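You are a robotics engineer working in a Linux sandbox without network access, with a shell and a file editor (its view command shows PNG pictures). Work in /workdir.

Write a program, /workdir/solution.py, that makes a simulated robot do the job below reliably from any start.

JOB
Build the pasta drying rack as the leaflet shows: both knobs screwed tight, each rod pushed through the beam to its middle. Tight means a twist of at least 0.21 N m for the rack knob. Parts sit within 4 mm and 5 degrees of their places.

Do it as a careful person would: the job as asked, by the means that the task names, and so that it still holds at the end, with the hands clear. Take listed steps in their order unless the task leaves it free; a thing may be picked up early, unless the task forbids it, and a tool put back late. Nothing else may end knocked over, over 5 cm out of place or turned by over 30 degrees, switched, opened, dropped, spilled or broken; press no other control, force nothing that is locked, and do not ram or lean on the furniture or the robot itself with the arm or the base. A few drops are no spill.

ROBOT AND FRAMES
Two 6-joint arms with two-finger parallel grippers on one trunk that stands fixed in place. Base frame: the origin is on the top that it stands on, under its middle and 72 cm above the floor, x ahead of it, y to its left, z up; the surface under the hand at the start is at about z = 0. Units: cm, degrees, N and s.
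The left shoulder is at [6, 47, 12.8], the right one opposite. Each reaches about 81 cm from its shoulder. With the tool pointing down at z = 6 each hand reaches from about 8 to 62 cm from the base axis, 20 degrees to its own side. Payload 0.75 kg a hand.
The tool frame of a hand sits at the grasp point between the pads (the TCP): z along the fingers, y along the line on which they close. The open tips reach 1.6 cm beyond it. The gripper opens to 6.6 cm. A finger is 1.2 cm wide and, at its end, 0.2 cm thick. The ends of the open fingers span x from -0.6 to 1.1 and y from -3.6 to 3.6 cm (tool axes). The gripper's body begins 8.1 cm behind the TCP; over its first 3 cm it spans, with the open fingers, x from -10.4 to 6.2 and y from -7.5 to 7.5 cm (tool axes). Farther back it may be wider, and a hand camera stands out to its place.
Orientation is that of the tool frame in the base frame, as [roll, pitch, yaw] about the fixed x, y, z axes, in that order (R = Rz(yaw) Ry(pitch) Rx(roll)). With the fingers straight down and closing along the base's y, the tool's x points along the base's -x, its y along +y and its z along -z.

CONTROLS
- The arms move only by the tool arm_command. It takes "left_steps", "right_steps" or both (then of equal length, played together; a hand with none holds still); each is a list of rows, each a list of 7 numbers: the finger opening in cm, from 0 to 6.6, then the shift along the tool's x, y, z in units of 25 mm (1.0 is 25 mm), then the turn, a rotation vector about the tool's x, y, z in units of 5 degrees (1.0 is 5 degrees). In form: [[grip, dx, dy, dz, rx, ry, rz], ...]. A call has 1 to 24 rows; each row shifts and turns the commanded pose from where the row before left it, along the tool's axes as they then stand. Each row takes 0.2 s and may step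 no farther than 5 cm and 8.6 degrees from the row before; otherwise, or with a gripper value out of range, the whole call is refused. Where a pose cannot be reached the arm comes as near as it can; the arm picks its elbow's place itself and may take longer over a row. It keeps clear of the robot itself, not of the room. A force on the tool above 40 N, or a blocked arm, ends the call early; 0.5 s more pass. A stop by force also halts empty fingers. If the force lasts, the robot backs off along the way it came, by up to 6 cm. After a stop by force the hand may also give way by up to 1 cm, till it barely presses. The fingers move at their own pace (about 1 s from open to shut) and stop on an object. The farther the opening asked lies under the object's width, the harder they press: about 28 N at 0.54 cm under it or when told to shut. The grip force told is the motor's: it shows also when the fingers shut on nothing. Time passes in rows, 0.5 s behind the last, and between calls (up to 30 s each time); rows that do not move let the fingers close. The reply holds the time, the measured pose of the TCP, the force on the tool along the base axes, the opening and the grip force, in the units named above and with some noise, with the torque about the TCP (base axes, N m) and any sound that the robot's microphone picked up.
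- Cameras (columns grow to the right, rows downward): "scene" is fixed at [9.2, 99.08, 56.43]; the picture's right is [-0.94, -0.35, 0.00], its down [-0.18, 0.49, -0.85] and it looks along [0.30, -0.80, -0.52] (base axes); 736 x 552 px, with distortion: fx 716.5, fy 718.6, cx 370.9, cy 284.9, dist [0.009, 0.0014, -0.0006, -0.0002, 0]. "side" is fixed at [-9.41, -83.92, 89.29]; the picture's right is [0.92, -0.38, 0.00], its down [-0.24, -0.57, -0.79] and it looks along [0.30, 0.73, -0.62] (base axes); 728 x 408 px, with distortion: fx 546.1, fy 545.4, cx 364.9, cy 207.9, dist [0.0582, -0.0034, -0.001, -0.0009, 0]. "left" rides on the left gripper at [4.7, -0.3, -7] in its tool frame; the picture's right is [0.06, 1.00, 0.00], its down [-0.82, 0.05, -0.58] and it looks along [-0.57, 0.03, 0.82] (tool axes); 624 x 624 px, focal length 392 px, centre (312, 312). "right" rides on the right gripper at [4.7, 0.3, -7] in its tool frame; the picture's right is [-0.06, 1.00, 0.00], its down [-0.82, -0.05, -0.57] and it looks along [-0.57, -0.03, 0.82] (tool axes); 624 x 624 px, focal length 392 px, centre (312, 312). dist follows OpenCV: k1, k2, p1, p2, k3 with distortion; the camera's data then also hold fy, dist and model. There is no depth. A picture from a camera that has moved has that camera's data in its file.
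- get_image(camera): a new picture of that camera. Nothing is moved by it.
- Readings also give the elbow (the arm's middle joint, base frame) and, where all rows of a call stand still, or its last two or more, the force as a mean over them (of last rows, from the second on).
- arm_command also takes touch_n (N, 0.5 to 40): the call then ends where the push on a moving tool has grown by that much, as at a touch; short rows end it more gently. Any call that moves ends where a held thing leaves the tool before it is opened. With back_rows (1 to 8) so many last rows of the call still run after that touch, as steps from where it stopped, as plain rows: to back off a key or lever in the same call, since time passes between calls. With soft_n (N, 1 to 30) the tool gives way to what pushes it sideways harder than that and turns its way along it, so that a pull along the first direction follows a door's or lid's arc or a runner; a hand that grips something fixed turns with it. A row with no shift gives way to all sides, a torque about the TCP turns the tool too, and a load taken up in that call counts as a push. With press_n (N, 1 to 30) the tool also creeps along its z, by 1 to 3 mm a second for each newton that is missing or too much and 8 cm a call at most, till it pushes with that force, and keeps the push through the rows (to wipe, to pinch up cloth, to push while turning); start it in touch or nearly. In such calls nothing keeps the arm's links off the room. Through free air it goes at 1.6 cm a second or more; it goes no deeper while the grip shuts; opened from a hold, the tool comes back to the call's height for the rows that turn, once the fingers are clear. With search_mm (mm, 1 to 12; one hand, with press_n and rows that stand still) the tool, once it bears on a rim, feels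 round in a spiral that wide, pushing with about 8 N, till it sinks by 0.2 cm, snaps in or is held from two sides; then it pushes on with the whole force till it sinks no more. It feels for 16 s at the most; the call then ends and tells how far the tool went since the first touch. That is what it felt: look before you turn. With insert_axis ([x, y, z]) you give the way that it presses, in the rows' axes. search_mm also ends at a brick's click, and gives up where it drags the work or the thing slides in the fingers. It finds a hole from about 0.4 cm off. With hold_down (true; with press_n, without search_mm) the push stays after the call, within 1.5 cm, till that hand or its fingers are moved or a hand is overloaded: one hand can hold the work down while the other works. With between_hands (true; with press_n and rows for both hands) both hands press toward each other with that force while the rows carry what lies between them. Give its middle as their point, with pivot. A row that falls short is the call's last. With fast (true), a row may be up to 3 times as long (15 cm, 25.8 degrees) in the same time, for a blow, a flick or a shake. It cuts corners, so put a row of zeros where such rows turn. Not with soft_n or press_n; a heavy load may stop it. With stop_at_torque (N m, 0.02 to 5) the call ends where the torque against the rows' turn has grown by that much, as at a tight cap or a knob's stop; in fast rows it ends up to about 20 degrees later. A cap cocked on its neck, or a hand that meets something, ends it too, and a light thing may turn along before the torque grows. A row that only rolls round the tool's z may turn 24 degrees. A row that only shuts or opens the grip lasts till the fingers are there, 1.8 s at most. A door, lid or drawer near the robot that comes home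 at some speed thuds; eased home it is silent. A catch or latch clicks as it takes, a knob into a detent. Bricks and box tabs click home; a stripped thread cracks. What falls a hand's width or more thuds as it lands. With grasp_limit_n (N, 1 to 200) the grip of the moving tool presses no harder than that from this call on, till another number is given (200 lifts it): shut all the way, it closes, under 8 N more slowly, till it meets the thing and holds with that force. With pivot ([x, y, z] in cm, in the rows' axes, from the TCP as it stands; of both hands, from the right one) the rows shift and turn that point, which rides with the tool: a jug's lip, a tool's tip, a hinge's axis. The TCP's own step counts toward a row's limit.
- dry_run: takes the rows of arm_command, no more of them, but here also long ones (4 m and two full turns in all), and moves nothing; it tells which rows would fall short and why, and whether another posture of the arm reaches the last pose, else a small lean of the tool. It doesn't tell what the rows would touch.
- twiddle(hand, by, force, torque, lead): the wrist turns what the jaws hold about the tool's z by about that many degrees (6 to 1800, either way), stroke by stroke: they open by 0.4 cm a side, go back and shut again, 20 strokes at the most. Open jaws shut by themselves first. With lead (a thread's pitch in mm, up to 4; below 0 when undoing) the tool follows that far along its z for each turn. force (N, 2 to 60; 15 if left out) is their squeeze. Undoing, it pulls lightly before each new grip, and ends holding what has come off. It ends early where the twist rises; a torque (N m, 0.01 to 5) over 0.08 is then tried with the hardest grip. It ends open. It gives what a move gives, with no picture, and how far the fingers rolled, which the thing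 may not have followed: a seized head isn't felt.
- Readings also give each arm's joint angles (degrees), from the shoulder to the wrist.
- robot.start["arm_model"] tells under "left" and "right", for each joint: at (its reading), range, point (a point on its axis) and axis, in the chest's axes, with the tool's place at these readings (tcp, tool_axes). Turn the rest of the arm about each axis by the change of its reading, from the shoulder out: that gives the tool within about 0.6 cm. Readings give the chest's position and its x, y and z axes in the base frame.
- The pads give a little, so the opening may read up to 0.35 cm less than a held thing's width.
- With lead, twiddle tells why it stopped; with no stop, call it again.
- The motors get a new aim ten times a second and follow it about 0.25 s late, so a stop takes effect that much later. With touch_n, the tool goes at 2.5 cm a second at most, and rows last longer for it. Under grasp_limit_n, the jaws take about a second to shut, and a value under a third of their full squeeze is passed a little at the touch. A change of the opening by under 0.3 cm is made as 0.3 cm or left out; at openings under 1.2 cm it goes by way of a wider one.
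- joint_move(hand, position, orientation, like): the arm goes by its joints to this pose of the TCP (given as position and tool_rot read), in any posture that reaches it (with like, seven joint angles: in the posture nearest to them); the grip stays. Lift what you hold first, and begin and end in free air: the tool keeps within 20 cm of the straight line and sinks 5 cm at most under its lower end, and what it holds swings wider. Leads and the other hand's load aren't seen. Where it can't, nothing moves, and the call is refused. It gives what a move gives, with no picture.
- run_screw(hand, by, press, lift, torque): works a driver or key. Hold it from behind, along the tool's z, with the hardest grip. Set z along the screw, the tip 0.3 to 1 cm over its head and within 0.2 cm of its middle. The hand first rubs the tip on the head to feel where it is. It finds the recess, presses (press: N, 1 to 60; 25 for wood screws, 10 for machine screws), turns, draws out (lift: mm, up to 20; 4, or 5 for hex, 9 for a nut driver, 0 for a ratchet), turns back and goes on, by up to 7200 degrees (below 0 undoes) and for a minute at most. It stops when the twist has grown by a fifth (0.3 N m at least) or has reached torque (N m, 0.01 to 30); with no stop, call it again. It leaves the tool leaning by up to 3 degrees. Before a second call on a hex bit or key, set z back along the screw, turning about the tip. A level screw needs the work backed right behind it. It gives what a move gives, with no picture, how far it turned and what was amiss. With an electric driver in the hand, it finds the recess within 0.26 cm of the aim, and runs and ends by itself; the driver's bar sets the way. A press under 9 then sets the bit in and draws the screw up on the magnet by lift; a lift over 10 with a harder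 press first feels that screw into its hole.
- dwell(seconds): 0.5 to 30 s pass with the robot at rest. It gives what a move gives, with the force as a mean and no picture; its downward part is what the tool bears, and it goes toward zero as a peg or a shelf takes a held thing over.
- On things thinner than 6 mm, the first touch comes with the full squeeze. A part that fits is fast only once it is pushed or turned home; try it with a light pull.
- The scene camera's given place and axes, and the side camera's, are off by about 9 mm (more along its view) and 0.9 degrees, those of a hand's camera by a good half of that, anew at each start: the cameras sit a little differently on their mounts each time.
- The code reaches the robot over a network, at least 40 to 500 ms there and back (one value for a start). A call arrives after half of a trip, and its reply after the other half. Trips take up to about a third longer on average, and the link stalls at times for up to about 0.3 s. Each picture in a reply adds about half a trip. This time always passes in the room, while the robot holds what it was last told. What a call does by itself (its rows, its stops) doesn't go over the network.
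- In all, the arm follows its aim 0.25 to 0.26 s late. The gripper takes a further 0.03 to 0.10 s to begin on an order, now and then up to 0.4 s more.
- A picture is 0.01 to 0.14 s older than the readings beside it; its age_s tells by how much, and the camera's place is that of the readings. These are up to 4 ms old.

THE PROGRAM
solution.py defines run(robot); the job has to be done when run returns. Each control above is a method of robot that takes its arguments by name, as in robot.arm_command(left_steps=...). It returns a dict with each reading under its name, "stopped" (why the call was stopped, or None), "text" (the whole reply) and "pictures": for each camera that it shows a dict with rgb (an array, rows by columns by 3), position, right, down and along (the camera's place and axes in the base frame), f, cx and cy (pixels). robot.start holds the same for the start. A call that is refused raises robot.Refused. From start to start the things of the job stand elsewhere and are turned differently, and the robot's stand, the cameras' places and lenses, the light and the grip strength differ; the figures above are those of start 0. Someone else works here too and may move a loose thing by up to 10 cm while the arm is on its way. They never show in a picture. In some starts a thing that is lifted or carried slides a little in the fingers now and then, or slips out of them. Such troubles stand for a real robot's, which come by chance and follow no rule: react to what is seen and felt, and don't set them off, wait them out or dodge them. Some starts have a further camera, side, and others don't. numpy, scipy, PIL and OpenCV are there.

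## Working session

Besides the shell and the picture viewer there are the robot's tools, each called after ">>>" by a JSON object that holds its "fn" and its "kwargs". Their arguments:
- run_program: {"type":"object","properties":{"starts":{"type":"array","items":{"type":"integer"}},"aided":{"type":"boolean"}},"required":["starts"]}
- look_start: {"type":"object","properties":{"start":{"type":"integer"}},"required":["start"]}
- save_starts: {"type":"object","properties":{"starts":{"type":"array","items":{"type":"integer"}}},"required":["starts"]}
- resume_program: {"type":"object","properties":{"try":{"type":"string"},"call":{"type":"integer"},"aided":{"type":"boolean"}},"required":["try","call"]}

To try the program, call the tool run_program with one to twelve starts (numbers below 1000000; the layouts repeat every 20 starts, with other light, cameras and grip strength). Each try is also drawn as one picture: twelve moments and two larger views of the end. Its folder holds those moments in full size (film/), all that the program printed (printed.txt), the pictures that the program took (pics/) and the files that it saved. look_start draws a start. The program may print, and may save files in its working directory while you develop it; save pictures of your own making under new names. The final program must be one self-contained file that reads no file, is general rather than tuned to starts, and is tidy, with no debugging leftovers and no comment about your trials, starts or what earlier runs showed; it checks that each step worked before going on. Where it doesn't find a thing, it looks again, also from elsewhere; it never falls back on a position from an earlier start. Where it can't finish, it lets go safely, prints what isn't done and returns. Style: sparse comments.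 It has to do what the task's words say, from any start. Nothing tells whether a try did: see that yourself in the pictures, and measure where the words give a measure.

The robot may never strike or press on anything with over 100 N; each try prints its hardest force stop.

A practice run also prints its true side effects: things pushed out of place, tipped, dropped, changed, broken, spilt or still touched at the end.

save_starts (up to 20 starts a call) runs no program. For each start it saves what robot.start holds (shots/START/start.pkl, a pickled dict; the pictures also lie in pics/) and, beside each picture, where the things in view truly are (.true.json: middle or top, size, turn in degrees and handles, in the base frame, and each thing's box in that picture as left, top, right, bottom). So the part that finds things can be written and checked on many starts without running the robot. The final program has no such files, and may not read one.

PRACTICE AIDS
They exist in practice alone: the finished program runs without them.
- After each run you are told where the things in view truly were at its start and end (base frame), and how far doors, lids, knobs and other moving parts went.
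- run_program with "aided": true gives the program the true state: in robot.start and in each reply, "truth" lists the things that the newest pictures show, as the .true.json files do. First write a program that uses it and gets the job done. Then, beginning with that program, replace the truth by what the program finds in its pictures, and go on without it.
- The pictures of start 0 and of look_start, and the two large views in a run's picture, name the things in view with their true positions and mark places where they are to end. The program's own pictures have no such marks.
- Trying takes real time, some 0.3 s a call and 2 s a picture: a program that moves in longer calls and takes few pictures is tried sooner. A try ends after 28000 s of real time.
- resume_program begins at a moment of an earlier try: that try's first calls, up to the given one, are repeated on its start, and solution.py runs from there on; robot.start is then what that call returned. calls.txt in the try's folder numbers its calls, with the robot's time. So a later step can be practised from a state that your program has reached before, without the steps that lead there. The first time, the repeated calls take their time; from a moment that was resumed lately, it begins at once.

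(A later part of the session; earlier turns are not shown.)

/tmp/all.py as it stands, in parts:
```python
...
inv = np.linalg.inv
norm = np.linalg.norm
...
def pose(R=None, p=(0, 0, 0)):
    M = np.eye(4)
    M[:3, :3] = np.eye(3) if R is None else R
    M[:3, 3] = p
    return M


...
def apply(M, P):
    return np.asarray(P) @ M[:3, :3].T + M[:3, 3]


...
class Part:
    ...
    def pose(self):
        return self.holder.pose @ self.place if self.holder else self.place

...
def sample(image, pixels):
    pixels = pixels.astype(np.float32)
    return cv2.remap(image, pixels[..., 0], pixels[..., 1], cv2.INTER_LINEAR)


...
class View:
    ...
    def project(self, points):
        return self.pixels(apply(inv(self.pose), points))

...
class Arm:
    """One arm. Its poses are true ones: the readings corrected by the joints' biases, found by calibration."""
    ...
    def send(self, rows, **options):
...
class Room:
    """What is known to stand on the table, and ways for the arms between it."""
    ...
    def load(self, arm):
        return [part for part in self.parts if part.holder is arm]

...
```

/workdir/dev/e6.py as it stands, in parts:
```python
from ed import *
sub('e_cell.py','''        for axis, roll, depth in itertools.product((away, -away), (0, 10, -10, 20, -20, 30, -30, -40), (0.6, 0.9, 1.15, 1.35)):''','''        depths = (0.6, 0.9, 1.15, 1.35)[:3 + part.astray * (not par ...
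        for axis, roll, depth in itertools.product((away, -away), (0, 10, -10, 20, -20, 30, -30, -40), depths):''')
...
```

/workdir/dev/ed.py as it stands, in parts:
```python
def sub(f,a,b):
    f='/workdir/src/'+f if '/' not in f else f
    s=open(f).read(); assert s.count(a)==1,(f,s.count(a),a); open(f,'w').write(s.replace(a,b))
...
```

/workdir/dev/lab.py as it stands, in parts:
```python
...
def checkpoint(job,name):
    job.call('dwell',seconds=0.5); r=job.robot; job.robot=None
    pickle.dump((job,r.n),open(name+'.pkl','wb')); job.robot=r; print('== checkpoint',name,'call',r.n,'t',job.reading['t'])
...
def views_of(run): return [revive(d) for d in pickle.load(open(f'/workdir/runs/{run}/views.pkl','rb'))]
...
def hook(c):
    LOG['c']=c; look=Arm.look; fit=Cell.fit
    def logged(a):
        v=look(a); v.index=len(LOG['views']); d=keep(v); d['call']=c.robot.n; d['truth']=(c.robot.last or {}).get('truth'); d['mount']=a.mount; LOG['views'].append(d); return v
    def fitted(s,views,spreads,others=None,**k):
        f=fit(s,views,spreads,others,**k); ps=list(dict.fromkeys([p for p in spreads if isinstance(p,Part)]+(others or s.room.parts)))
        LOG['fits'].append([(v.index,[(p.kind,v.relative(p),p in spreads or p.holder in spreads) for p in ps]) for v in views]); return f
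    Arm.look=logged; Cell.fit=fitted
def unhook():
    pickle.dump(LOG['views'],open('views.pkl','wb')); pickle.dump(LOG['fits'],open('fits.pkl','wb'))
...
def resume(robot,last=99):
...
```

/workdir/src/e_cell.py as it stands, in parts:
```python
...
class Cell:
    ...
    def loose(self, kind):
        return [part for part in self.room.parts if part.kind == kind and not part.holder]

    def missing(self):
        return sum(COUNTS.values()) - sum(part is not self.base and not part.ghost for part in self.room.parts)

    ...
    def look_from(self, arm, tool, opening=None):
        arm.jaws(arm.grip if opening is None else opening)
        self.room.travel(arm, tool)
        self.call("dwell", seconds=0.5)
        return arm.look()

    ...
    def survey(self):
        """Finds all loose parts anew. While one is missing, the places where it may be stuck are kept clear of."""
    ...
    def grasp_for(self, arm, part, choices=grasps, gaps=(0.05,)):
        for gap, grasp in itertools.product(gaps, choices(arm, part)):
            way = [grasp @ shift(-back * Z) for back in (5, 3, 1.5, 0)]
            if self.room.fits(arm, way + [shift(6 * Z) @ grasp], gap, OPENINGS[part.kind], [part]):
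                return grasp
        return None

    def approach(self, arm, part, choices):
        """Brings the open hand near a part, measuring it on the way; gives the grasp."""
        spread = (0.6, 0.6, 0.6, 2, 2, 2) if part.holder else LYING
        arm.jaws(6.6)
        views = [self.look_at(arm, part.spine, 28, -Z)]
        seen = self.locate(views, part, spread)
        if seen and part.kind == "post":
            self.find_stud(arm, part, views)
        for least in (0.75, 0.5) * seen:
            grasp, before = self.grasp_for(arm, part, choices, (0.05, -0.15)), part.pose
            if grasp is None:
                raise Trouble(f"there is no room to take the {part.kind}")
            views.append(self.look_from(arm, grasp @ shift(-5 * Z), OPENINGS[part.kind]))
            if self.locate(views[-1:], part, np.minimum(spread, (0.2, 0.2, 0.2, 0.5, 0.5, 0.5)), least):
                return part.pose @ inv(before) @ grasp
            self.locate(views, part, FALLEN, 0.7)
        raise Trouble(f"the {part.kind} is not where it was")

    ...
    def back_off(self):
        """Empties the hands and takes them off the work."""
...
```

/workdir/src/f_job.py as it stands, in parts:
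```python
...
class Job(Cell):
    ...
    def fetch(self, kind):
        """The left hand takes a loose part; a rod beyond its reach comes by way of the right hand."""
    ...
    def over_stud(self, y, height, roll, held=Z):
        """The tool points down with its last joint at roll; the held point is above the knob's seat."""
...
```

View /workdir/pics/a.png

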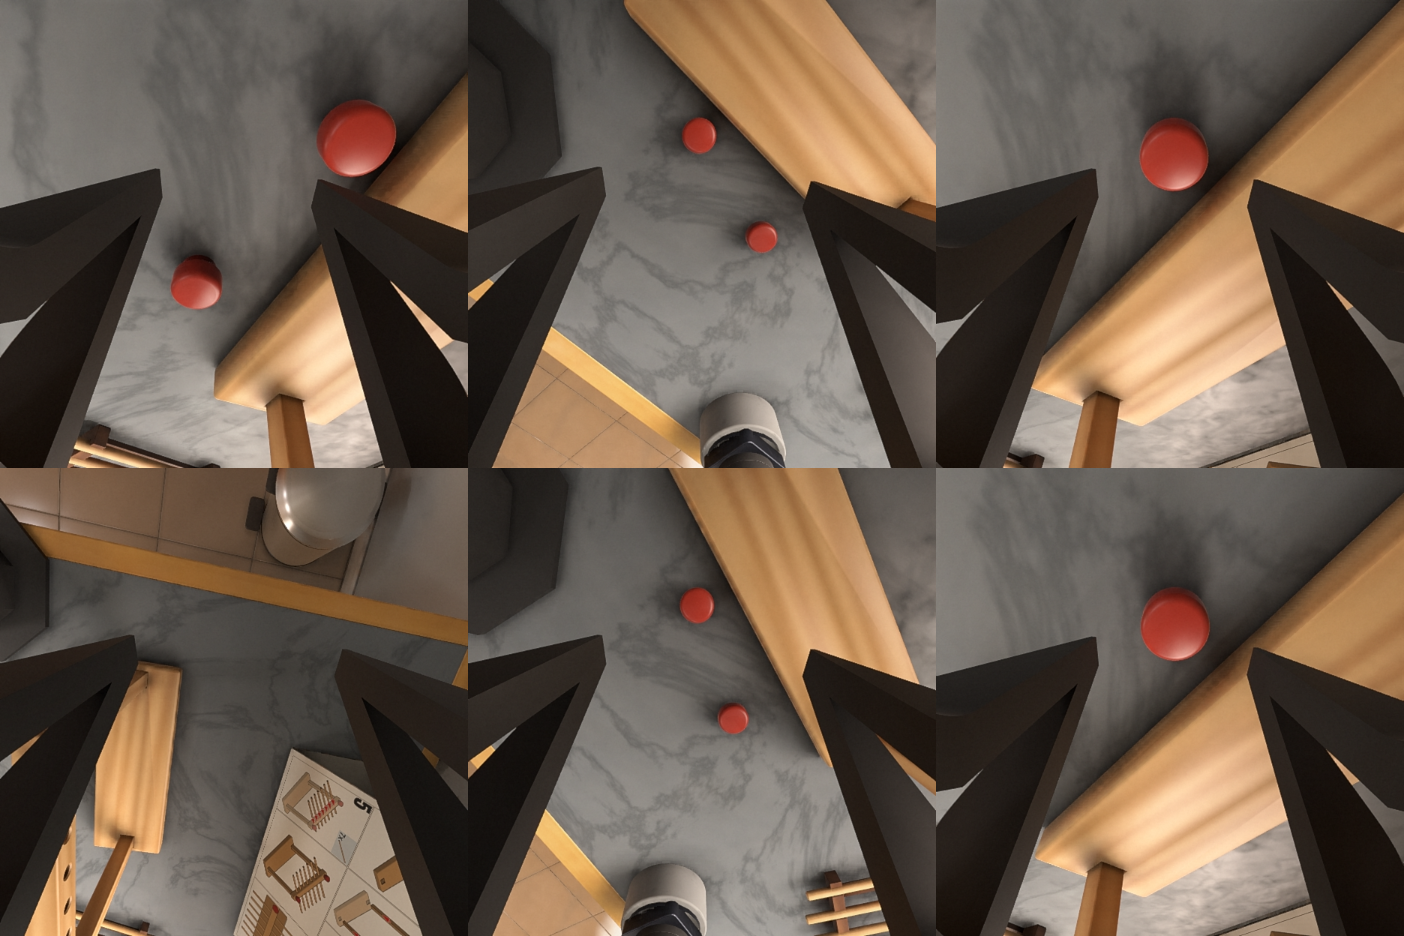

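```bash
cd /workdir; cat src/b_shapes.py; sed -n 1,190p src/c_vision.py
```

```text
# Outlines. A row holds: point, tangent, the normals of the two faces that meet, rounding, kind.

WOOD, SOCKET, HOLE, RED, PLAIN = range(5)


def edge(a, b, rounding, n1, n2, kind, step=0.4):
    count = max(4, int(norm(b - a) / step))
    points = a + np.outer((np.arange(count) + 0.5) / count, b - a)
    return np.hstack([points, np.tile(np.r_[unit(b - a), n1, n2, rounding, kind], (count, 1))])


def box_outline(size, rounding, centre=(0, 0, 0)):
    half, axes, rows = np.array(size) / 2 - rounding, np.eye(3), []
    for k, s, t in itertools.product(range(3), (-1, 1), (-1, 1)):
        n1, n2 = s * axes[k - 1], t * axes[k - 2]
        middle, along = centre + half * (n1 + n2), half * axes[k]
        rows.append(edge(middle - along, middle + along, rounding, n1, n2, WOOD, 0.4 if half[k] > 3 else 0.2))
    return np.vstack(rows)


def socket_outline(centre):
    rows = []
    for n in (X, -X, Y, -Y):
        middle, along = centre - n * 1.33 - Z * 0.2, np.cross(n, Z) * 0.9
        rows.append(edge(middle - along, middle + along, 0.2, Z, n, SOCKET, 0.15))
    return np.vstack(rows)


def ring(centre, axis, radius, kind, rounding=0.0, count=16):
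    u = unit(np.cross(axis, [0.3, 0.5, 0.8]))
    a = np.arange(count) * 2 * np.pi / count
    out = np.outer(np.cos(a), u) + np.outer(np.sin(a), np.cross(axis, u))
    return np.hstack([centre + radius * out, np.cross(axis, out), np.tile(axis, (count, 1)),
                      -out if kind == HOLE else out, np.tile([rounding, kind], (count, 1))])


def cylinder_outline(a, b, radius, kind, step=0.4):
    return np.vstack([edge(a, b, radius, 0 * X, 0 * X, kind, step), edge(b, a, radius, 0 * X, 0 * X, kind, step)])


def placed(M, rows):
    return np.hstack([apply(M, rows[:, :3]), rows[:, 3:12] @ np.kron(np.eye(3), M[:3, :3].T), rows[:, 12:]])


def contour(rows, eye):
    """The outline's points as seen from eye, their outward normals, and which of them show."""
    point, tangent, n1, n2, rounding, kind = rows[:, :3], rows[:, 3:6], rows[:, 6:9], rows[:, 9:12], rows[:, 12], rows[:, 13]
    sight = unit(eye - point)
    out = unit(np.cross(tangent, sight))
    out[np.sum(out * (n2 + n1 * (kind != HOLE)[:, None]), 1) < 0] *= -1
    face1, face2 = np.sum(sight * n1, 1), np.sum(sight * n2, 1)
    shows = (np.sum(out * n1, 1) > -0.01) & (np.sum(out * n2, 1) > -0.01)
    shows = np.where(kind == HOLE, face1 > 0.72, shows)
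    shows &= (kind != SOCKET) | (face1 > 0.3) & (face2 < -0.1)
    return point + rounding[:, None] * out, out, shows


SOCKET_Y, SOCKET_DEPTH = 14.0, 2.1
POST_LENGTH, STUD_LENGTH = 22.0, 3.9
HOLE_YS = 3.6 * np.arange(-3, 4)
ROD_LENGTH = 24.0

SIZES = {"base": (11, 32, 2.6), "beam": (2.8, 32, 2.8), "post": (2.2, 2.2, POST_LENGTH),
         "rod": (ROD_LENGTH, 1, 1), "knob": (3, 3, 2.4)}
OUTLINES = {
    "base": np.vstack([box_outline(SIZES["base"], 0.4)] +
                      [socket_outline(s * SOCKET_Y * Y + 1.3 * Z) for s in (-1, 1)]),
    "beam": np.vstack([box_outline(SIZES["beam"], 0.2)] +
                      [ring(s * SOCKET_Y * Y + 1.29 * n, n, 0.365, HOLE) for s in (-1, 1) for n in (Z, -Z)] +
                      [ring(y * Y + 1.285 * n, n, 0.535, HOLE) for y in HOLE_YS for n in (X, -X)]),
    "post": box_outline(SIZES["post"], 0.15),
    "rod": np.vstack([cylinder_outline(-11.8 * X, 11.8 * X, 0.5, WOOD)] +
                     [ring(11.9 * n, n, 0.4, WOOD, 0.1, 24) for n in (X, -X)]),
    "knob": np.vstack([ring(0.84 * Z, Z, 1.09, RED, 0.38, 48), ring(-0.08 * Z, -Z, 1.09, RED, 0.38, 48),
                       cylinder_outline(-0.08 * Z, 0.84 * Z, 1.47, RED, 0.2)]),
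}


class Part:
    """A rigid part. Its place is kept in the frame of its holder: an arm, another part, or none."""

    def __init__(self, kind, place):
        self.kind, self.place, self.holder = kind, place, None
        self.half, self.outline = np.array(SIZES[kind]) / 2, OUTLINES[kind]

    @property
    def pose(self):
        return self.holder.pose @ self.place if self.holder else self.place

    @pose.setter
    def pose(self, M):
        self.place = inv(self.holder.pose) @ M if self.holder else M

    @property
    def box(self):
        stud = Z * STUD_LENGTH / 2 * (self.kind == "post")
        return self.pose @ shift(stud), self.half + stud

    @property
    def spine(self):
        """Points along its length."""
        return apply(self.pose, np.outer(np.linspace(-1, 1, 5), self.half * np.eye(3)[np.argmax(self.half)]))

    @property
    def ghost(self):
        """Last known in mid-air, with nothing to hold it."""
        return not self.holder and self.place[2, 3] > 6

    @property
    def astray(self):
        """Not lying at the height at which its kind is laid out."""
        return np.abs(self.spine[:, 2] - LEVELS[self.kind][0]).max() > 0.35

    def hand_to(self, holder):
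        M = self.pose
        self.holder = holder
        self.pose = M

    def lines_up(self, eye, points):
        """Which points of its own frame are seen behind this part, and which against it."""
        ray = points - eye
        ray[np.abs(ray) < 1e-9] = 1e-9
        t = (np.array([-1, 1])[:, None, None] * (self.half + 0.1) - eye) / ray
        enter, leave = t.min(0).max(1), t.max(0).min(1)
        hit, nearer = (enter < leave) & (leave > 0), enter < 1 - 0.3 / norm(ray, axis=1)
        return hit & nearer, hit & ~nearer


# Seeing

# One finger as the hand camera sees it, in the tool's frame with y counted from its pad.
FINGER = np.array([[0.8, 0, 1.65], [-0.2, 0, 1.65], [-2.2, 0.5, -5.5], [-2.2, 0.5, -9],
                   [-2.2, 12, -9], [1.4, 12, -2.4], [1.4, 3.0, -2.4], [0.8, 0.2, 1.65]])


def sample(image, pixels):
    pixels = pixels.astype(np.float32)
    return cv2.remap(image, pixels[..., 0], pixels[..., 1], cv2.INTER_LINEAR)


def colour_cast(rgb):
    """The camera's tint, read off the grey table."""
    colours = cv2.GaussianBlur(rgb.astype(np.float32), (0, 0), 2)[::4, ::4].reshape(-1, 3)
    colours = colours[(colours.min(1) > 70) & (colours.max(1) < 215)]
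    tints, cast = colours / colours.mean(1, keepdims=True), np.ones(3)
    for window in (0.14, 0.07, 0.03):
        cast = np.median(np.vstack([cast, tints[norm(tints - cast, axis=1) < window]]), 0)
    return cast


def woodiness(red, green, blue):
    """From 0 to 1. Overexposed wood loses its warmth but outshines what is around it; brown wood is redder."""
    glare = cv2.morphologyEx(green, cv2.MORPH_TOPHAT, np.ones((21, 21))) * np.clip((green - 185) / 25, 0, 1)
    warmth = (red - blue) / (red + blue + 20) + np.interp(red, [120, 200, 225, 250], [-0.13, -0.06, -0.05, 0.03]) + glare / 400
    hue = (red - green) / np.maximum(red - blue, 1)
    return (np.clip(warmth / 0.14, 0, 1) * np.clip((0.62 - hue) / 0.06 + np.maximum(green - 195, 0), 0, 1)).astype(np.float32)


class View:
    """One picture of a hand camera."""

    def __init__(self, arm, picture):
        self.arm, self.joints, self.rgb = arm, arm.read_joints, picture["rgb"]
        self.tool, self.width, self.pose = arm.tool, arm.width, arm.tool @ arm.mount
        self.focus, self.centre = picture["f"], np.array([picture["cx"], picture["cy"]]) - 0.5
        unclipped = np.clip((255 - self.rgb.max(2, keepdims=True)) / 15, 0, 1)
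        cast = 1 + (np.median(arm.casts, 0) - 1) * unclipped
        self.colour = cv2.GaussianBlur((self.rgb / cast).astype(np.float32), (0, 0), 0.7)
        red, green, blue = cv2.split(self.colour)
        self.grey, self.red = (red + green + blue) / 3, (red - green) / (red + green + 20)
        self.wood = woodiness(red, green, blue)
        self.free = self.clear_of_fingers(arm)

    def clear_of_fingers(self, arm):
        free = np.ones(self.grey.shape, np.uint8)
        for side in (-1, 1):
            corners = self.project(apply(arm.tool, (FINGER + Y * arm.width / 2) * [1, side, 1]))
            cv2.fillPoly(free, [corners.round().astype(np.int32)], 0)
        margin = 9 if arm.calibrated else 41
        return cv2.erode(free, np.ones((margin, margin), np.uint8)).astype(np.float32)

    def pixels(self, P):
        return self.focus * P[..., :2] / np.maximum(P[..., 2:], 0.5) + self.centre

    def project(self, points):
        return self.pixels(apply(inv(self.pose), points))

    def seek(self, pixels, normals, kinds, reach):
        """Offsets along the normals to the picture's edges; where one is sharp, where blurred, where one could be."""
        offsets = np.arange(-reach - 3, reach + 3.01, 0.5)
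        grid = pixels[:, None] + normals[:, None] * offsets[:, None]
        across = normals[:, None, ::-1] * [1, -1]

        def profile(image):
            return sum(sample(image, grid + k * across) for k in (-1, 0, 1)) / 3

        def fall(values, span=3):
            return np.roll(values, span, 1) - np.roll(values, -span, 1)

        colour, wood = profile(self.colour), profile(self.wood)
        shade = fall(np.log(colour.mean(2) + 20))
        shadowed = 0.8 * np.minimum(np.abs(shade), 0.45) * np.roll(wood, 3, 1)
        coarse = np.select([kinds[:, None] == kind for kind in (WOOD, RED, PLAIN)],
                           [fall(wood) + shadowed, 2.5 * fall(profile(self.red)), 2 * np.abs(shade)], 1.5 * shade)
        free = sample(self.free, grid) > 0.99
        free &= np.roll(free, 6, 1) & np.roll(free, -6, 1) & (np.abs(offsets) <= reach)
        rows = np.arange(len(pixels))
        k = np.argmax(coarse * free * np.exp(-0.5 * (offsets / (0.8 * reach)) ** 2), 1)
        open_view = free[:, len(offsets) // 2]
        found = open_view & free[rows, k] & (coarse[rows, k] > 0.2)
        close, step = found & (np.abs(offsets[k]) <= 1.5), fall(colour, 4)[rows, k]
        fine = np.sum(fall(colour, 2) * (step - 0.9 * step.mean(1, keepdims=True))[:, None], 2)
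        k = np.argmax(np.where(np.abs(np.arange(len(offsets)) - k[:, None]) <= 3, fine, -1e9), 1)
        k = np.clip(k, 1, len(offsets) - 2)
        before, peak, after = (fine[rows, k + d] for d in (-1, 0, 1))
        found &= (peak > before) & (peak >= after)
        offsets = offsets[k] + 0.25 * (before - after) / np.where(found, before - 2 * peak + after, -1)
        return offsets, found, close & ~found, open_view

    def relative(self, part):
        """The part's pose in the camera's frame."""
        return inv(self.arm.mount) @ part.place if part.holder is self.arm else inv(self.pose) @ part.pose

    def edges_of(self, part, others, reach):
        """The part's outline rows with an edge point, these points, their normals, and the counts blurred and sought."""
        M = self.relative(part)
        points, out, shows = contour(part.outline, inv(M)[:3, 3])
        P, kinds = apply(M, points), part.outline[:, 13].copy()
        shows &= (P[:, 2] > 2) & np.all(np.abs(self.pixels(P) - self.centre) < self.centre - 3, 1)
        if not shows.any():
            return part.outline[:0], P[:0, :2], P[:0, :2], 0, 0
        for other in others:
            if other is not part:
                back = inv(self.relative(other))
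                behind, against = other.lines_up(back[:3, 3], apply(back, P))
                shows &= ~behind
                kinds[against & (kinds == WOOD)] = PLAIN
        rows, P, out, kinds = part.outline[shows], P[shows], out[shows] @ M[:3, :3].T, kinds[shows]
        if not len(rows):
            return rows, P[:, :2], P[:, :2], 0, 0
        pixels = self.pixels(P)
        normals = unit(self.pixels(P + 0.01 * rows[:, 3:6] @ M[:3, :3].T) - pixels)[:, ::-1] * [1, -1]
        normals[np.sum((self.pixels(P + 0.01 * out) - pixels) * normals, 1) < 0] *= -1
        stride = np.maximum(8 / P[:, 2:], 1)
        offsets, found, blurred, open_view = self.seek(pixels, normals * stride, kinds, reach)
        found &= (kinds != PLAIN) | (reach < 9) | (part.holder is self.arm)
        due = open_view & (kinds != PLAIN) & (kinds != HOLE)
        targets = pixels + normals * stride * offsets[:, None]
        return rows[found], targets[found], (normals / stride)[found], np.sum(blurred & due), np.sum(due | found)


def misfit(view, part, rows, targets, normals):
    """Distances of the outline from its edge points, and their slopes for a twist of part and camera."""
    M = view.relative(part)
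    points = contour(rows, inv(M)[:3, 3])[0]
    P = apply(M, points)
    depth = np.maximum(P[:, 2:], 0.5)
    slope = view.focus / depth * np.c_[normals, -np.sum(normals * P[:, :2] / depth, 1)]
    local = slope @ M[:3, :3]
    return (np.sum((view.pixels(P) - targets) * normals, 1), np.c_[local, np.radians(np.cross(points, local))],
            -np.c_[slope, np.radians(np.cross(P, slope))] * (part.holder is not view.arm))


FIXED = (1e-4,) * 6
STEADY = (0.04,) * 3 + (0.06,) * 3


def spread_about(frame, part, spread):
    """The covariance, in the part's frame, of shifts and turns that are independent in another frame."""
    M = inv(part.pose) @ frame
    carry = np.kron(np.eye(2), M[:3, :3])
    carry[:3, 3:] = np.radians(np.cross(M[:3, 3], M[:3, :3].T).T)
    return carry @ np.diag(np.square(spread)) @ carry.T


class Fit:
    """Moves parts and cameras, each within its spread, till the outlines lie on the pictures' edges."""

    def __init__(self, views, spreads, others=(), reaches=(12, 8, 5, 3, 3)):
        parts = [thing for thing in spreads if thing not in views]
        things = parts + list(views)
        priors = [thing.pose for thing in things]
        spreads = [spreads.get(thing, STEADY) for thing in things]
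        weights = block_diag(*[inv(s if np.ndim(s) == 2 else np.diag(np.square(s))) for s in spreads])
        others = list(dict.fromkeys([*parts, *others]))
        members = [(i, member) for i, part in enumerate(parts) for member in others
                   if member is part or member.holder is part and member not in parts and member.kind != "rod"]
        for reach in reaches:
            found = [(i, j, member, *view.edges_of(member, others, reach))
                     for i, member in members for j, view in enumerate(views, len(parts))]
            found = [entry for entry in found if entry[-1]]
            for scale in np.array([0.8, 0.4, 0.25, 0.17]) * reach:
                drift = np.concatenate([untwist(inv(prior) @ thing.pose) for prior, thing in zip(priors, things)])
                hessian, gradient = weights.copy(), weights @ drift
                self.matched, self.tally = {p: [p.outline[:0]] for p in others}, {p: np.zeros(2) for p in others}
                for i, j, member, rows, targets, normals, blurred, sought in found:
                    own = rows if member is parts[i] else placed(member.place, rows)
                    error, *slopes = misfit(things[j], parts[i], own, targets, normals)
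                    slopes, block = np.hstack(slopes), np.r_[6 * i:6 * i + 6, 6 * j:6 * j + 6]
                    weight = 1 / (1 + (error / scale) ** 2) ** 2 / (1 + scale ** 2)
                    hessian[np.ix_(block, block)] += slopes.T @ (slopes * weight[:, None])
                    gradient[block] += slopes.T @ (weight * error)
                    self.matched[member].append(rows[np.abs(error) < 1.0])
                    self.tally[member] += np.sum(np.abs(error) < 1.2) + blurred, sought
                steps = np.linalg.solve(hessian, -gradient).reshape(-1, 6)
                for thing, M in [(thing, thing.pose @ twist(x)) for thing, x in zip(things, steps)]:
                    thing.pose = M
        self.matched = {p: np.vstack(rows) for p, rows in self.matched.items()}
        covariance = inv(hessian)
        self.covariance = {thing: covariance[6 * i:6 * i + 6, 6 * i:6 * i + 6] for i, thing in enumerate(things)}

    def share(self, part):
        return self.tally[part][0] / max(self.tally[part][1], 30)

    def doubt(self, part):
        return np.sqrt(np.diag(self.covariance[part]))
```

```bash
cd /workdir; sed -n 28,90p src/a_geometry.py; cat dev/ed.py; cat dev/m.sh; ls dev | tr '\n' ' '; for s in 65 66 67 68 69 70 71 72 73 74 77 80; do echo -n "$s: "; grep -E "checkpoint c[4-7] " runs/052_start$s/printed.txt | awk '{printf "%s@%s ",$3,$5}'; echo; done
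```

```text
def turn_of(R):
    return Rotation.from_matrix(R).as_rotvec(degrees=True)


def pose(R=None, p=(0, 0, 0)):
    M = np.eye(4)
    M[:3, :3] = np.eye(3) if R is None else R
    M[:3, 3] = p
    return M


def shift(*p):
    return pose(None, np.ravel(p))


def twist(x):
    return pose(rot(x[3:]), x[:3])


def untwist(M):
    return np.r_[M[:3, 3], turn_of(M[:3, :3])]


def apply(M, P):
    return np.asarray(P) @ M[:3, :3].T + M[:3, 3]


def blend(A, B, s):
    return pose(rot(s * turn_of(B[:3, :3] @ A[:3, :3].T)) @ A[:3, :3], A[:3, 3] + s * (B - A)[:3, 3])


def square(R):
    u, _, v = np.linalg.svd(R)
    return u @ v


def heading(v):
    return np.degrees(np.arctan2(v[1], v[0]))


def angle(a, b):
    return np.degrees(np.arctan2(norm(np.cross(a, b)), np.dot(a, b)))


def swing(a, b):
    """The least rotation that takes one direction to another."""
    return rot(unit(np.cross(a, b)) * angle(a, b))


def about(point, R):
    return pose(R, point - R @ point)


def spin(axis, degrees):
    """Rotation matrices about a base axis, for an array of angles."""
    a = np.radians(degrees)
    i, j = (axis + 1) % 3, (axis + 2) % 3
    R = np.zeros(np.shape(a) + (3, 3))
    R[..., axis, axis] = 1
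    R[..., i, i] = R[..., j, j] = np.cos(a)
    R[..., j, i] = np.sin(a)
    R[..., i, j] = -np.sin(a)
    return R
def sub(f,a,b):
    f='/workdir/src/'+f if '/' not in f else f
    s=open(f).read(); assert s.count(a)==1,(f,s.count(a),a); open(f,'w').write(s.replace(a,b))
def cut(f,a,b,new):
    f='/workdir/src/'+f; s=open(f).read(); i=s.index(a); j=s.index(b,i) if b else len(s); open(f,'w').write(s[:i]+new+s[j:])
cd /workdir; python dev/mock.py 0 2 4 6 8 10 12 14 16 18 > /tmp/m0b.txt 2>&1 & python dev/mock.py 1 3 5 7 9 11 13 15 17 19 > /tmp/m1b.txt 2>&1; wait; grep -hE "FAIL|Error" /tmp/m[01]b.txt | sed 's/ .*FAIL/ FAIL/' | cut -c1-200; for f in m0b m1b; do awk '{n=gsub(/ H/,""); printf "%s:%d(%s) ",$1,n,$2} END{print ""}' /tmp/$f.txt; done
__pycache__ ba.pkl ba.py build.py e1.py e2.py e3.py e4.py e5.py e6.py ed.py ends.py f.py final.py fit.pkl kit.py lab.py lagfit.py lay.py m.py m.sh mock.py p.py plot.py r.sh runner.py s.sh t1.py t10.py t11.py t12.py t13.py t14.py t15.py t16.py t17.py t18.py t19.py t2.py t20.py t21.py t22.py t23.py t24.py t25.py t26.py t3.py t30.py t31.py t32.py t33.py t34.py t35.py t36.py t37.py t38.py t39.py t4.py t40.py t41.py t5.py t6.py t7.py t8.py t9.py vis.py 65: c4@206 c5@256 c6@344 c7@435 
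66: c4@269 c5@323 c6@407 c7@490 
67: c4@200 c5@261 c6@352 c7@450 
68: c4@235 c5@291 c6@371 c7@452 
69: c4@205 c5@261 c6@380 c7@477 
70: c4@196 c5@247 c6@324 c7@416 
71: c4@205 c5@272 c6@398 c7@487 
72: c4@237 c5@346 c6@435 c7@523 
73: c4@250 c5@304 c6@425 c7@521 
74: c4@251 c5@307 c6@454 c7@579 
77: c4@312 c5@627 c6@732 c7@815 
80: c4@200 c5@255 c6@339 c7@421 
```

```bash
cd /workdir; python - <<'E'
import sys; sys.path.insert(0,'dev')
from ed import *
sub('e_cell.py','''            grasp, before = self.grasp_for(arm, part, choices, (0.05, -0.15)), part.pose
''','''            grasp, before = self.grasp_for(arm, part, choices, (0.6, 0.3) * (part.kind == "knob") + (0.05, -0.15)), part.pose
''')
E
cat > solution.py <<'E'
import sys,time; sys.path.insert(0,'/workdir/dev')
from lab import *
def run(robot):
    c,k=resume(robot); hook(c)
    if not hasattr(c.room,'pedestals'): c.room.pedestals=Room(c.arms).pedestals
    rng=np.random.default_rng(1); send=Arm.send; armed=[False]
    def dropping(a,rows,**o):
        if armed[0] and c.room.load(a) and len(rows)>8:
            rows=np.array(rows,float); i=rng.integers(0,len(rows)-3); rows[i:i+3,0]=4.0; armed[0]=False; print('drop at row',i,'of',len(rows))
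        return send(a,rows,**o)
    Arm.send=dropping
    try:
        for trial in range(8):
            try:
                knob=c.fetch('knob'); armed[0]=True
                c.look_from(c.left,c.over_stud((-14,14)[trial%2],3.5,-50))
                print('held?',c.left.width)
            except Trouble as e: print('TROUBLE',e)
            c.back_off(); c.survey()
            T={}
            for cam in ('scene','left'):
                for t in c.robot.get_image(camera=cam).get('truth',[]): T[(t['name'],tuple(t['centre']))]=t
            K=[t for t in T.values() if 'knob' in t['name']]
            print('RESULT',trial,[(t['centre'],t['tilt']) for t in K],'missing',c.missing(),[p.pose[:3,3] for p in c.loose('knob')])
            checkpoint(c,f'c{100+trial}')
            if any(abs(t['tilt'])>20 for t in K) or c.missing(): break
    except Exception:
        import traceback; print('CRASH',traceback.format_exc()[-1200:])
    unhook(); print('\n'*3+' '*3000)
E
```

```text
(no output)
```

>>> {"fn": "resume_program", "kwargs": {"try": "runs/052_start70", "call": 247, "aided": true}}

```text
start 70: the program ran to its end; ended at 637 s after 43 calls; force stops 0; side effects: none; picture: runs/056_start70/film.png
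truly, at the start (base frame, cm): drying rack base middle [30.2, 13.4, 1.3], turned -87.0 degrees; drilled beam middle [42.5, 15.0, 1.4], turned -99.0 degrees; rack post middle [27.0, 41.3, 1.1], turned -82.0 degrees; rack post middle [34.3, 34.4, 1.1], turned -90.0 degrees; drying rod middle [27.6, -10.4, 1.7], turned -104.0 degrees; drying rod middle [25.9, -14.1, 1.7], turned -104.0 degrees; drying rod middle [25.4, -18.1, 1.7], turned -104.0 degrees; drying rod middle [24.8, -22.1, 1.7], turned -104.0 degrees; drying rod middle [23.1, -25.8, 1.7], turned -104.0 degrees; drying rod middle [22.3, -29.7, 1.7], turned -104.0 degrees; drying rod middle [20.9, -33.5, 1.7], turned -104.0 degrees; rack knob middle [18.7, 18.0, 1.2], turned 74.0 degrees; rack knob middle [16.9, 26.0, 1.2], turned -145.0 degrees; rod rest middle [24.3, -22.1, 1.0], turned -104.0 degrees; drying rack leaflet middle [64.9, 10.2, 11.8], turned -91.0 degrees; press barrel middle [32.0, -44.5, 4.8], turned -90.0 degrees
truly, at the end (base frame, cm): drying rack base middle [29.1, 24.7, 1.3], turned -87.0 degrees; drilled beam middle [29.1, 24.7, 23.9], turned -87.0 degrees; rack post middle [29.9, 10.7, 13.5], turned -177.0 degrees; rack post middle [28.4, 38.7, 13.5], turned -177.0 degrees; drying rod middle [27.6, -10.4, 1.7], turned -104.0 degrees; drying rod middle [25.9, -14.1, 1.7], turned -104.0 degrees; drying rod middle [25.4, -18.1, 1.7], turned -104.0 degrees; drying rod middle [24.8, -22.1, 1.7], turned -104.0 degrees; drying rod middle [23.1, -25.8, 1.7], turned -104.0 degrees; drying rod middle [22.3, -29.7, 1.7], turned -104.0 degrees; drying rod middle [20.9, -33.5, 1.7], turned -104.0 degrees; rack knob middle [18.7, 18.0, 1.2], turned 74.0 degrees; rack knob middle [20.2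, -4.7, 1.5], turned -129.0 degrees; rod rest middle [24.3, -22.1, 1.0], turned -104.0 degrees; press barrel middle [32.0, -44.5, 4.8], turned -90.0 degrees; bronze pasta die middle [23.5, -44.0, 0.8], turned 0.0 degrees
```

```bash
cd /workdir; grep -v "^ *$" runs/056_start70/printed.txt | cut -c1-170 | grep -v "found" | head -60
```

```text
from /workdir/runs/052_start70/c5.pkl
f0   anchor left True [-0.4   0.2   0.14  0.43 -0.06  0.79]
f1   locate knob 0.96 48 [ 0.01  0.06  0.01  0.   -0.    0.08] 0.05
f2   locate knob 0.88 48 [-0.03  0.07  0.04 -0.    0.   -0.  ] 0.04
f2   grasp off [ 0.04  0.04 -0.02 -0.19 -0.08  0.18] t 569.9
drop at row 8 of 20
f2   SLIP knob t 578.4 [30.13 10.46 29.59]
TROUBLE the knob slipped out of the left hand
f2   anchor right True [ 0.01 -0.05  0.5   0.71  0.68  0.04]
f3   base 0.95 [ 0.04 -0.16  0.12  0.   -0.16 -0.03]
RESULT 0 [([18.7, 18.0, 1.2], 0), ([20.2, -4.7, 1.5], 90)] missing 0 [array([18.67, 17.74,  1.18]), array([20.16, -4.94,  1.2 ])]
== checkpoint c100 call 290 t 637.3
```

```bash
cd /workdir; cat > /tmp/v.py <<'E'
import sys; sys.path.insert(0,'/workdir/dev')
from lab import *
V=views_of(sys.argv[1]); P=[np.array(eval(a)) for a in sys.argv[2:]]; out=[]
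for p in P:
  for i,v in enumerate(V):
    u=v.project(p); d=norm(v.pose[:3,3]-p)
    if 30<u.min() and u.max()<594 and sample(v.free,u[None,None])[0,0]>.9 and apply(inv(v.pose),p)[2]>0:
        r=int(392*3.2/d); im=cv2.copyMakeBorder(v.rgb[:,:,::-1],200,200,200,200,0); x,y=u.astype(int)+200
        im=cv2.resize(im[y-r:y+r,x-r:x+r],(240,240),interpolation=cv2.INTER_CUBIC); cv2.putText(im,f'{i} {d:.0f}',(3,15),0,.5,(0,255,0)); out.append(im)
out+=[out[0]*0]*(-len(out)%5)
cv2.imwrite('/workdir/pics/a.png',np.vstack([np.hstack(out[i:i+5]) for i in range(0,len(out),5)]))
E
python /tmp/v.py 056_start70 "(20.2,-4.9,1.4)" "(18.7,17.8,1.2)"
```

```text
(no output)
```

View /workdir/pics/a.png

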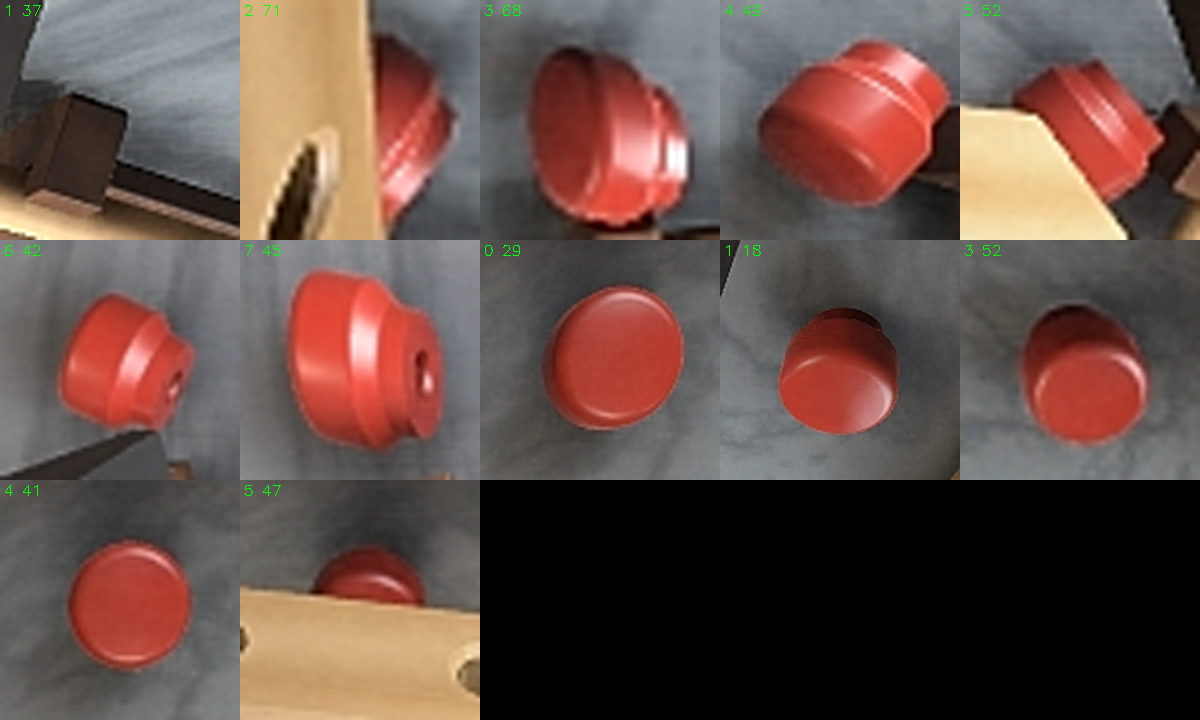

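```bash
cd /workdir; grep -H "SLIP" runs/04[6-9]*/printed.txt runs/05[0-4]*/printed.txt | cut -c1-120; for s in 65 67 68 69 73 80; do grep -E "checkpoint c[56] " runs/052_start$s/printed.txt | awk -v s=$s '{printf "%s %s@%s ",s,$3,$5}'; echo; done; sed -i 's/rng=np.random.default_rng(1)/rng=np.random.default_rng(int(robot.start["t"]*10))/' solution.py
```

```text
runs/047_start41/printed.txt:f378   SLIP rod t 1345.7 [32.6  -9.34  7.64]
runs/051_start54/printed.txt:f545   SLIP rod t 1436.2 [ 23.66 -21.82   7.66]
runs/052_start72/printed.txt:f80   SLIP beam t 576.3 [39.6  18.1  24.15]
runs/052_start72/printed.txt:f980   SLIP rod t 2193.5 [ 25.22 -22.56   7.68]
65 c5@256 65 c6@344 
67 c5@261 67 c6@352 
68 c5@291 68 c6@371 
69 c5@261 69 c6@380 
73 c5@304 73 c6@425 
80 c5@255 80 c6@339 
```

>>> {"fn": "resume_program", "kwargs": {"try": "runs/052_start65", "call": 256, "aided": true}}

```text
start 65: the program ran to its end; ended at 611 s after 42 calls; force stops 0; side effects: none; picture: runs/057_start65/film.png
truly, at the start (base frame, cm): drying rack base middle [31.9, 17.5, 1.3], turned -94.0 degrees; drilled beam middle [43.8, 16.1, 1.4], turned 84.0 degrees; rack post middle [43.7, 48.8, 1.1], turned -100.0 degrees; rack post middle [34.2, 37.5, 1.1], turned -90.0 degrees; drying rod middle [30.9, -5.4, 1.7], turned -93.0 degrees; drying rod middle [30.0, -9.3, 1.7], turned -93.0 degrees; drying rod middle [30.3, -13.4, 1.7], turned -93.0 degrees; drying rod middle [30.5, -17.4, 1.7], turned -93.0 degrees; drying rod middle [29.7, -21.3, 1.7], turned -93.0 degrees; drying rod middle [29.7, -25.3, 1.7], turned -93.0 degrees; drying rod middle [29.0, -29.3, 1.7], turned -93.0 degrees; rack knob middle [19.3, 8.9, 1.2], turned -29.0 degrees; rack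 knob middle [15.5, 21.3, 1.2], turned 102.0 degrees; rod rest middle [30.0, -17.4, 1.0], turned -93.0 degrees; press barrel middle [32.0, -39.5, 4.8], turned -90.0 degrees; bronze pasta die middle [23.5, -39.0, 0.8], turned 0.0 degrees
truly, at the end (base frame, cm): drying rack base middle [32.3, 25.2, 1.3], turned -94.0 degrees; drilled beam middle [32.3, 25.2, 23.9], turned 86.0 degrees; rack post middle [31.4, 11.2, 13.5], turned 176.0 degrees; rack post middle [33.2, 39.1, 13.5], turned 176.0 degrees; drying rod middle [30.9, -5.4, 1.7], turned -93.0 degrees; drying rod middle [30.0, -9.3, 1.7], turned -93.0 degrees; drying rod middle [30.3, -13.4, 1.7], turned -93.0 degrees; drying rod middle [30.5, -17.4, 1.7], turned -93.0 degrees; drying rod middle [29.7, -21.3, 1.7], turned -93.0 degrees; drying rod middle [29.7, -25.3, 1.7], turned -93.0 degrees; drying rod middle [29.0, -29.3, 1.7], turned -93.0 degrees; rack knob middle [19.3, 8.9, 1.2], turned -29.0 degrees; rack knob middle [21.9, 21.6, 1.2], turned -173.0 degrees; press barrel middle [32.0, -39.5, 4.8], turned -90.0 degrees; rod rest middle [30.0, -17.4, 1.0], turned -93.0 degrees; bronze pasta die middle [23.5, -39.0, 0.8], turned 0.0 degrees
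```

>>> {"fn": "resume_program", "kwargs": {"try": "runs/052_start67", "call": 261, "aided": true}}

```text
start 67: the program ran to its end; ended at 683 s after 63 calls; force stops 0; side effects: none; picture: runs/058_start67/film.png
truly, at the start (base frame, cm): drying rack base middle [33.2, 14.2, 1.3], turned -83.0 degrees; drilled beam middle [44.0, 13.8, 1.4], turned -90.0 degrees; rack post middle [35.2, 40.2, 1.1], turned -92.0 degrees; rack post middle [34.0, 33.8, 1.1], turned -90.0 degrees; drying rod middle [25.9, -6.6, 1.7], turned -96.0 degrees; drying rod middle [24.8, -10.5, 1.7], turned -96.0 degrees; drying rod middle [24.9, -14.5, 1.7], turned -96.0 degrees; drying rod middle [24.9, -18.5, 1.7], turned -96.0 degrees; drying rod middle [23.7, -22.4, 1.7], turned -96.0 degrees; drying rod middle [23.5, -26.4, 1.7], turned -96.0 degrees; drying rod middle [22.6, -30.4, 1.7], turned -96.0 degrees; rack knob middle [14.2, 4.9, 1.2], turned -27.0 degrees; rack knob middle [20.7, 22.2, 1.2], turned -24.0 degrees; rod rest middle [24.4, -18.6, 1.0], turned -96.0 degrees; drying rack leaflet middle [62.6, 8.6, 11.8], turned -94.0 degrees; press barrel middle [32.0, -44.5, 4.8], turned -90.0 degrees
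truly, at the end (base frame, cm): drying rack base middle [31.5, 26.4, 1.3], turned -83.0 degrees; drilled beam middle [31.5, 26.4, 23.9], turned -83.0 degrees; rack post middle [33.1, 12.5, 13.5], turned -173.0 degrees; rack post middle [29.9, 40.3, 13.5], turned -173.0 degrees; drying rod middle [25.9, -6.6, 1.7], turned -96.0 degrees; drying rod middle [24.8, -10.5, 1.7], turned -96.0 degrees; drying rod middle [24.9, -14.5, 1.7], turned -96.0 degrees; drying rod middle [24.9, -18.5, 1.7], turned -96.0 degrees; drying rod middle [23.7, -22.4, 1.7], turned -96.0 degrees; drying rod middle [23.5, -26.4, 1.7], turned -96.0 degrees; drying rod middle [22.6, -30.4, 1.7], turned -96.0 degrees; rack knob middle [14.2, 4.9, 1.2], turned -27.0 degrees; rack knob middle [25.8, 2.7, 1.2], turned 26.0 degrees; rod rest middle [24.4, -18.6, 1.0], turned -96.0 degrees; press barrel middle [32.0, -44.5, 4.8], turned -90.0 degrees; bronze pasta die middle [23.5, -44.0, 0.8], turned 0.0 degrees
```

>>> {"fn": "resume_program", "kwargs": {"try": "runs/052_start68", "call": 291, "aided": true}}

```text
start 68: the program ran to its end; ended at 648 s after 44 calls; force stops 0; side effects: none; picture: runs/059_start68/film.png
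truly, at the start (base frame, cm): drying rack base middle [34.9, 24.8, 1.3], turned -84.0 degrees; drilled beam middle [45.5, 22.0, 1.4], turned -89.0 degrees; rack post middle [44.1, 49.2, 1.1], turned -89.0 degrees; rack post middle [32.3, 44.9, 1.1], turned -88.0 degrees; drying rod middle [34.1, 0.1, 1.7], turned -101.0 degrees; drying rod middle [32.6, -3.7, 1.7], turned -101.0 degrees; drying rod middle [32.4, -7.7, 1.7], turned -101.0 degrees; drying rod middle [32.0, -11.7, 1.7], turned -101.0 degrees; drying rod middle [30.6, -15.5, 1.7], turned -101.0 degrees; drying rod middle [30.1, -19.5, 1.7], turned -101.0 degrees; drying rod middle [28.8, -23.4, 1.7], turned -101.0 degrees; rack knob middle [9.2, 21.4, 1.2], turned -14.0 degrees; rack knob middle [15.6, 33.1, 1.2], turned -147.0 degrees; rod rest middle [31.5, -11.7, 1.0], turned -101.0 degrees; drying rack leaflet middle [62.1, 17.4, 11.8], turned -93.0 degrees; press barrel middle [32.0, -34.5, 4.8], turned -90.0 degrees
truly, at the end (base frame, cm): drying rack base middle [34.1, 28.3, 1.3], turned -84.0 degrees; drilled beam middle [34.2, 28.3, 23.9], turned -83.0 degrees; rack post middle [32.5, 42.2, 13.5], turned -174.0 degrees; rack post middle [35.7, 14.3, 13.5], turned -174.0 degrees; drying rod middle [34.1, 0.1, 1.7], turned -101.0 degrees; drying rod middle [32.6, -3.7, 1.7], turned -101.0 degrees; drying rod middle [32.4, -7.7, 1.7], turned -101.0 degrees; drying rod middle [32.0, -11.7, 1.7], turned -101.0 degrees; drying rod middle [30.6, -15.5, 1.7], turned -101.0 degrees; drying rod middle [30.1, -19.5, 1.7], turned -101.0 degrees; drying rod middle [28.8, -23.4, 1.7], turned -101.0 degrees; rack knob middle [9.2, 21.4, 1.2], turned -14.0 degrees; rack knob middle [15.5, -8.6,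 1.2], turned 136.0 degrees; press barrel middle [32.0, -34.5, 4.8], turned -90.0 degrees; bronze pasta die middle [23.5, -34.0, 0.8], turned 0.0 degrees; pasta dough middle [42.0, -34.0, 3.5], turned 0.0 degrees
```

>>> {"fn": "resume_program", "kwargs": {"try": "runs/052_start69", "call": 261, "aided": true}}

```text
start 69: the program ran to its end; ended at 613 s after 42 calls; force stops 0; side effects: none; picture: runs/060_start69/film.png
truly, at the start (base frame, cm): drying rack base middle [31.8, 14.7, 1.3], turned -90.0 degrees; drilled beam middle [48.3, 6.0, 1.4], turned -93.0 degrees; rack post middle [30.2, 39.8, 1.1], turned -96.0 degrees; rack post middle [35.5, 34.7, 1.1], turned -90.0 degrees; drying rod middle [31.4, -9.5, 1.7], turned -91.0 degrees; drying rod middle [30.6, -13.5, 1.7], turned -91.0 degrees; drying rod middle [31.0, -17.5, 1.7], turned -91.0 degrees; drying rod middle [31.3, -21.5, 1.7], turned -91.0 degrees; drying rod middle [30.5, -25.5, 1.7], turned -91.0 degrees; drying rod middle [30.7, -29.5, 1.7], turned -91.0 degrees; drying rod middle [30.1, -33.5, 1.7], turned -91.0 degrees; rack knob middle [21.6, 13.9, 1.2], turned 126.0 degrees; rack knob middle [17.0, 2.6, 1.2], turned -137.0 degrees; rod rest middle [30.8, -21.6, 1.0], turned -91.0 degrees; drying rack leaflet middle [65.1, 13.0, 11.8], turned -88.0 degrees; press barrel middle [32.0, -44.5, 4.8], turned -90.0 degrees
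truly, at the end (base frame, cm): drying rack base middle [31.6, 24.9, 1.3], turned -90.0 degrees; drilled beam middle [31.5, 24.9, 23.9], turned -90.0 degrees; rack post middle [31.7, 10.9, 13.5], turned -180.0 degrees; rack post middle [31.5, 38.9, 13.5], turned -180.0 degrees; drying rod middle [31.4, -9.6, 1.7], turned -91.0 degrees; drying rod middle [30.6, -13.6, 1.7], turned -92.0 degrees; drying rod middle [31.0, -17.5, 1.7], turned -91.0 degrees; drying rod middle [31.3, -21.5, 1.7], turned -91.0 degrees; drying rod middle [30.5, -25.5, 1.7], turned -91.0 degrees; drying rod middle [30.7, -29.5, 1.7], turned -91.0 degrees; drying rod middle [30.1, -33.5, 1.7], turned -91.0 degrees; rack knob middle [48.2, -14.1, 1.2], turned -92.0 degrees; rack knob middle [17.0, 2.6, 1.2], turned -137.0 degrees; rod rest middle [30.8, -21.6, 1.0], turned -91.0 degrees; press barrel middle [32.0, -44.5, 4.8], turned -90.0 degrees; bronze pasta die middle [23.5, -44.0, 0.8], turned 0.0 degrees
```

>>> {"fn": "resume_program", "kwargs": {"try": "runs/052_start80", "call": 255, "aided": true}}

```text
start 80: the program ran to its end; ended at 585 s after 42 calls; force stops 0; side effects: none; picture: runs/061_start80/film.png
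truly, at the start (base frame, cm): drying rack base middle [34.4, 22.9, 1.3], turned -83.0 degrees; drilled beam middle [48.3, 23.4, 1.4], turned -91.0 degrees; rack post middle [39.4, 53.5, 1.1], turned -108.0 degrees; rack post middle [35.2, 44.5, 1.1], turned -93.0 degrees; drying rod middle [36.2, -1.1, 1.7], turned -94.0 degrees; drying rod middle [35.2, -5.0, 1.7], turned -94.0 degrees; drying rod middle [35.4, -9.1, 1.7], turned -94.0 degrees; drying rod middle [35.5, -13.1, 1.7], turned -94.0 degrees; drying rod middle [34.5, -17.0, 1.7], turned -94.0 degrees; drying rod middle [34.4, -21.0, 1.7], turned -94.0 degrees; drying rod middle [33.5, -25.0, 1.7], turned -94.0 degrees; rack knob middle [17.8, 19.3, 1.2], turned 52.0 degrees; rack knob middle [14.2, 33.3, 1.2], turned 30.0 degrees; pasta press stand middle [36.0, -51.0, 5.5], turned -90.0 degrees; pasta dough middle [42.0, -34.0, 3.5], turned 0.0 degrees; press barrel middle [32.0, -34.5, 4.8], turned -90.0 degrees
truly, at the end (base frame, cm): drying rack base middle [33.4, 28.5, 1.3], turned -83.0 degrees; drilled beam middle [33.5, 28.5, 23.9], turned -83.0 degrees; rack post middle [35.3, 14.6, 13.5], turned -173.0 degrees; rack post middle [31.6, 42.3, 13.5], turned -173.0 degrees; drying rod middle [36.2, -1.1, 1.7], turned -94.0 degrees; drying rod middle [35.2, -5.0, 1.7], turned -94.0 degrees; drying rod middle [35.4, -9.1, 1.7], turned -94.0 degrees; drying rod middle [35.5, -13.1, 1.7], turned -94.0 degrees; drying rod middle [34.5, -17.0, 1.7], turned -94.0 degrees; drying rod middle [34.4, -21.0, 1.7], turned -94.0 degrees; drying rod middle [33.5, -25.0, 1.7], turned -94.0 degrees; rack knob middle [17.8, 19.3, 1.2], turned 52.0 degrees; rack knob middle [25.5, 30.9, 1.5], turned -76.0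 degrees; press barrel middle [32.0, -34.5, 4.8], turned -90.0 degrees; bronze pasta die middle [23.5, -34.0, 0.8], turned 0.0 degrees; pasta dough middle [42.0, -34.0, 3.5], turned 0.0 degrees
```

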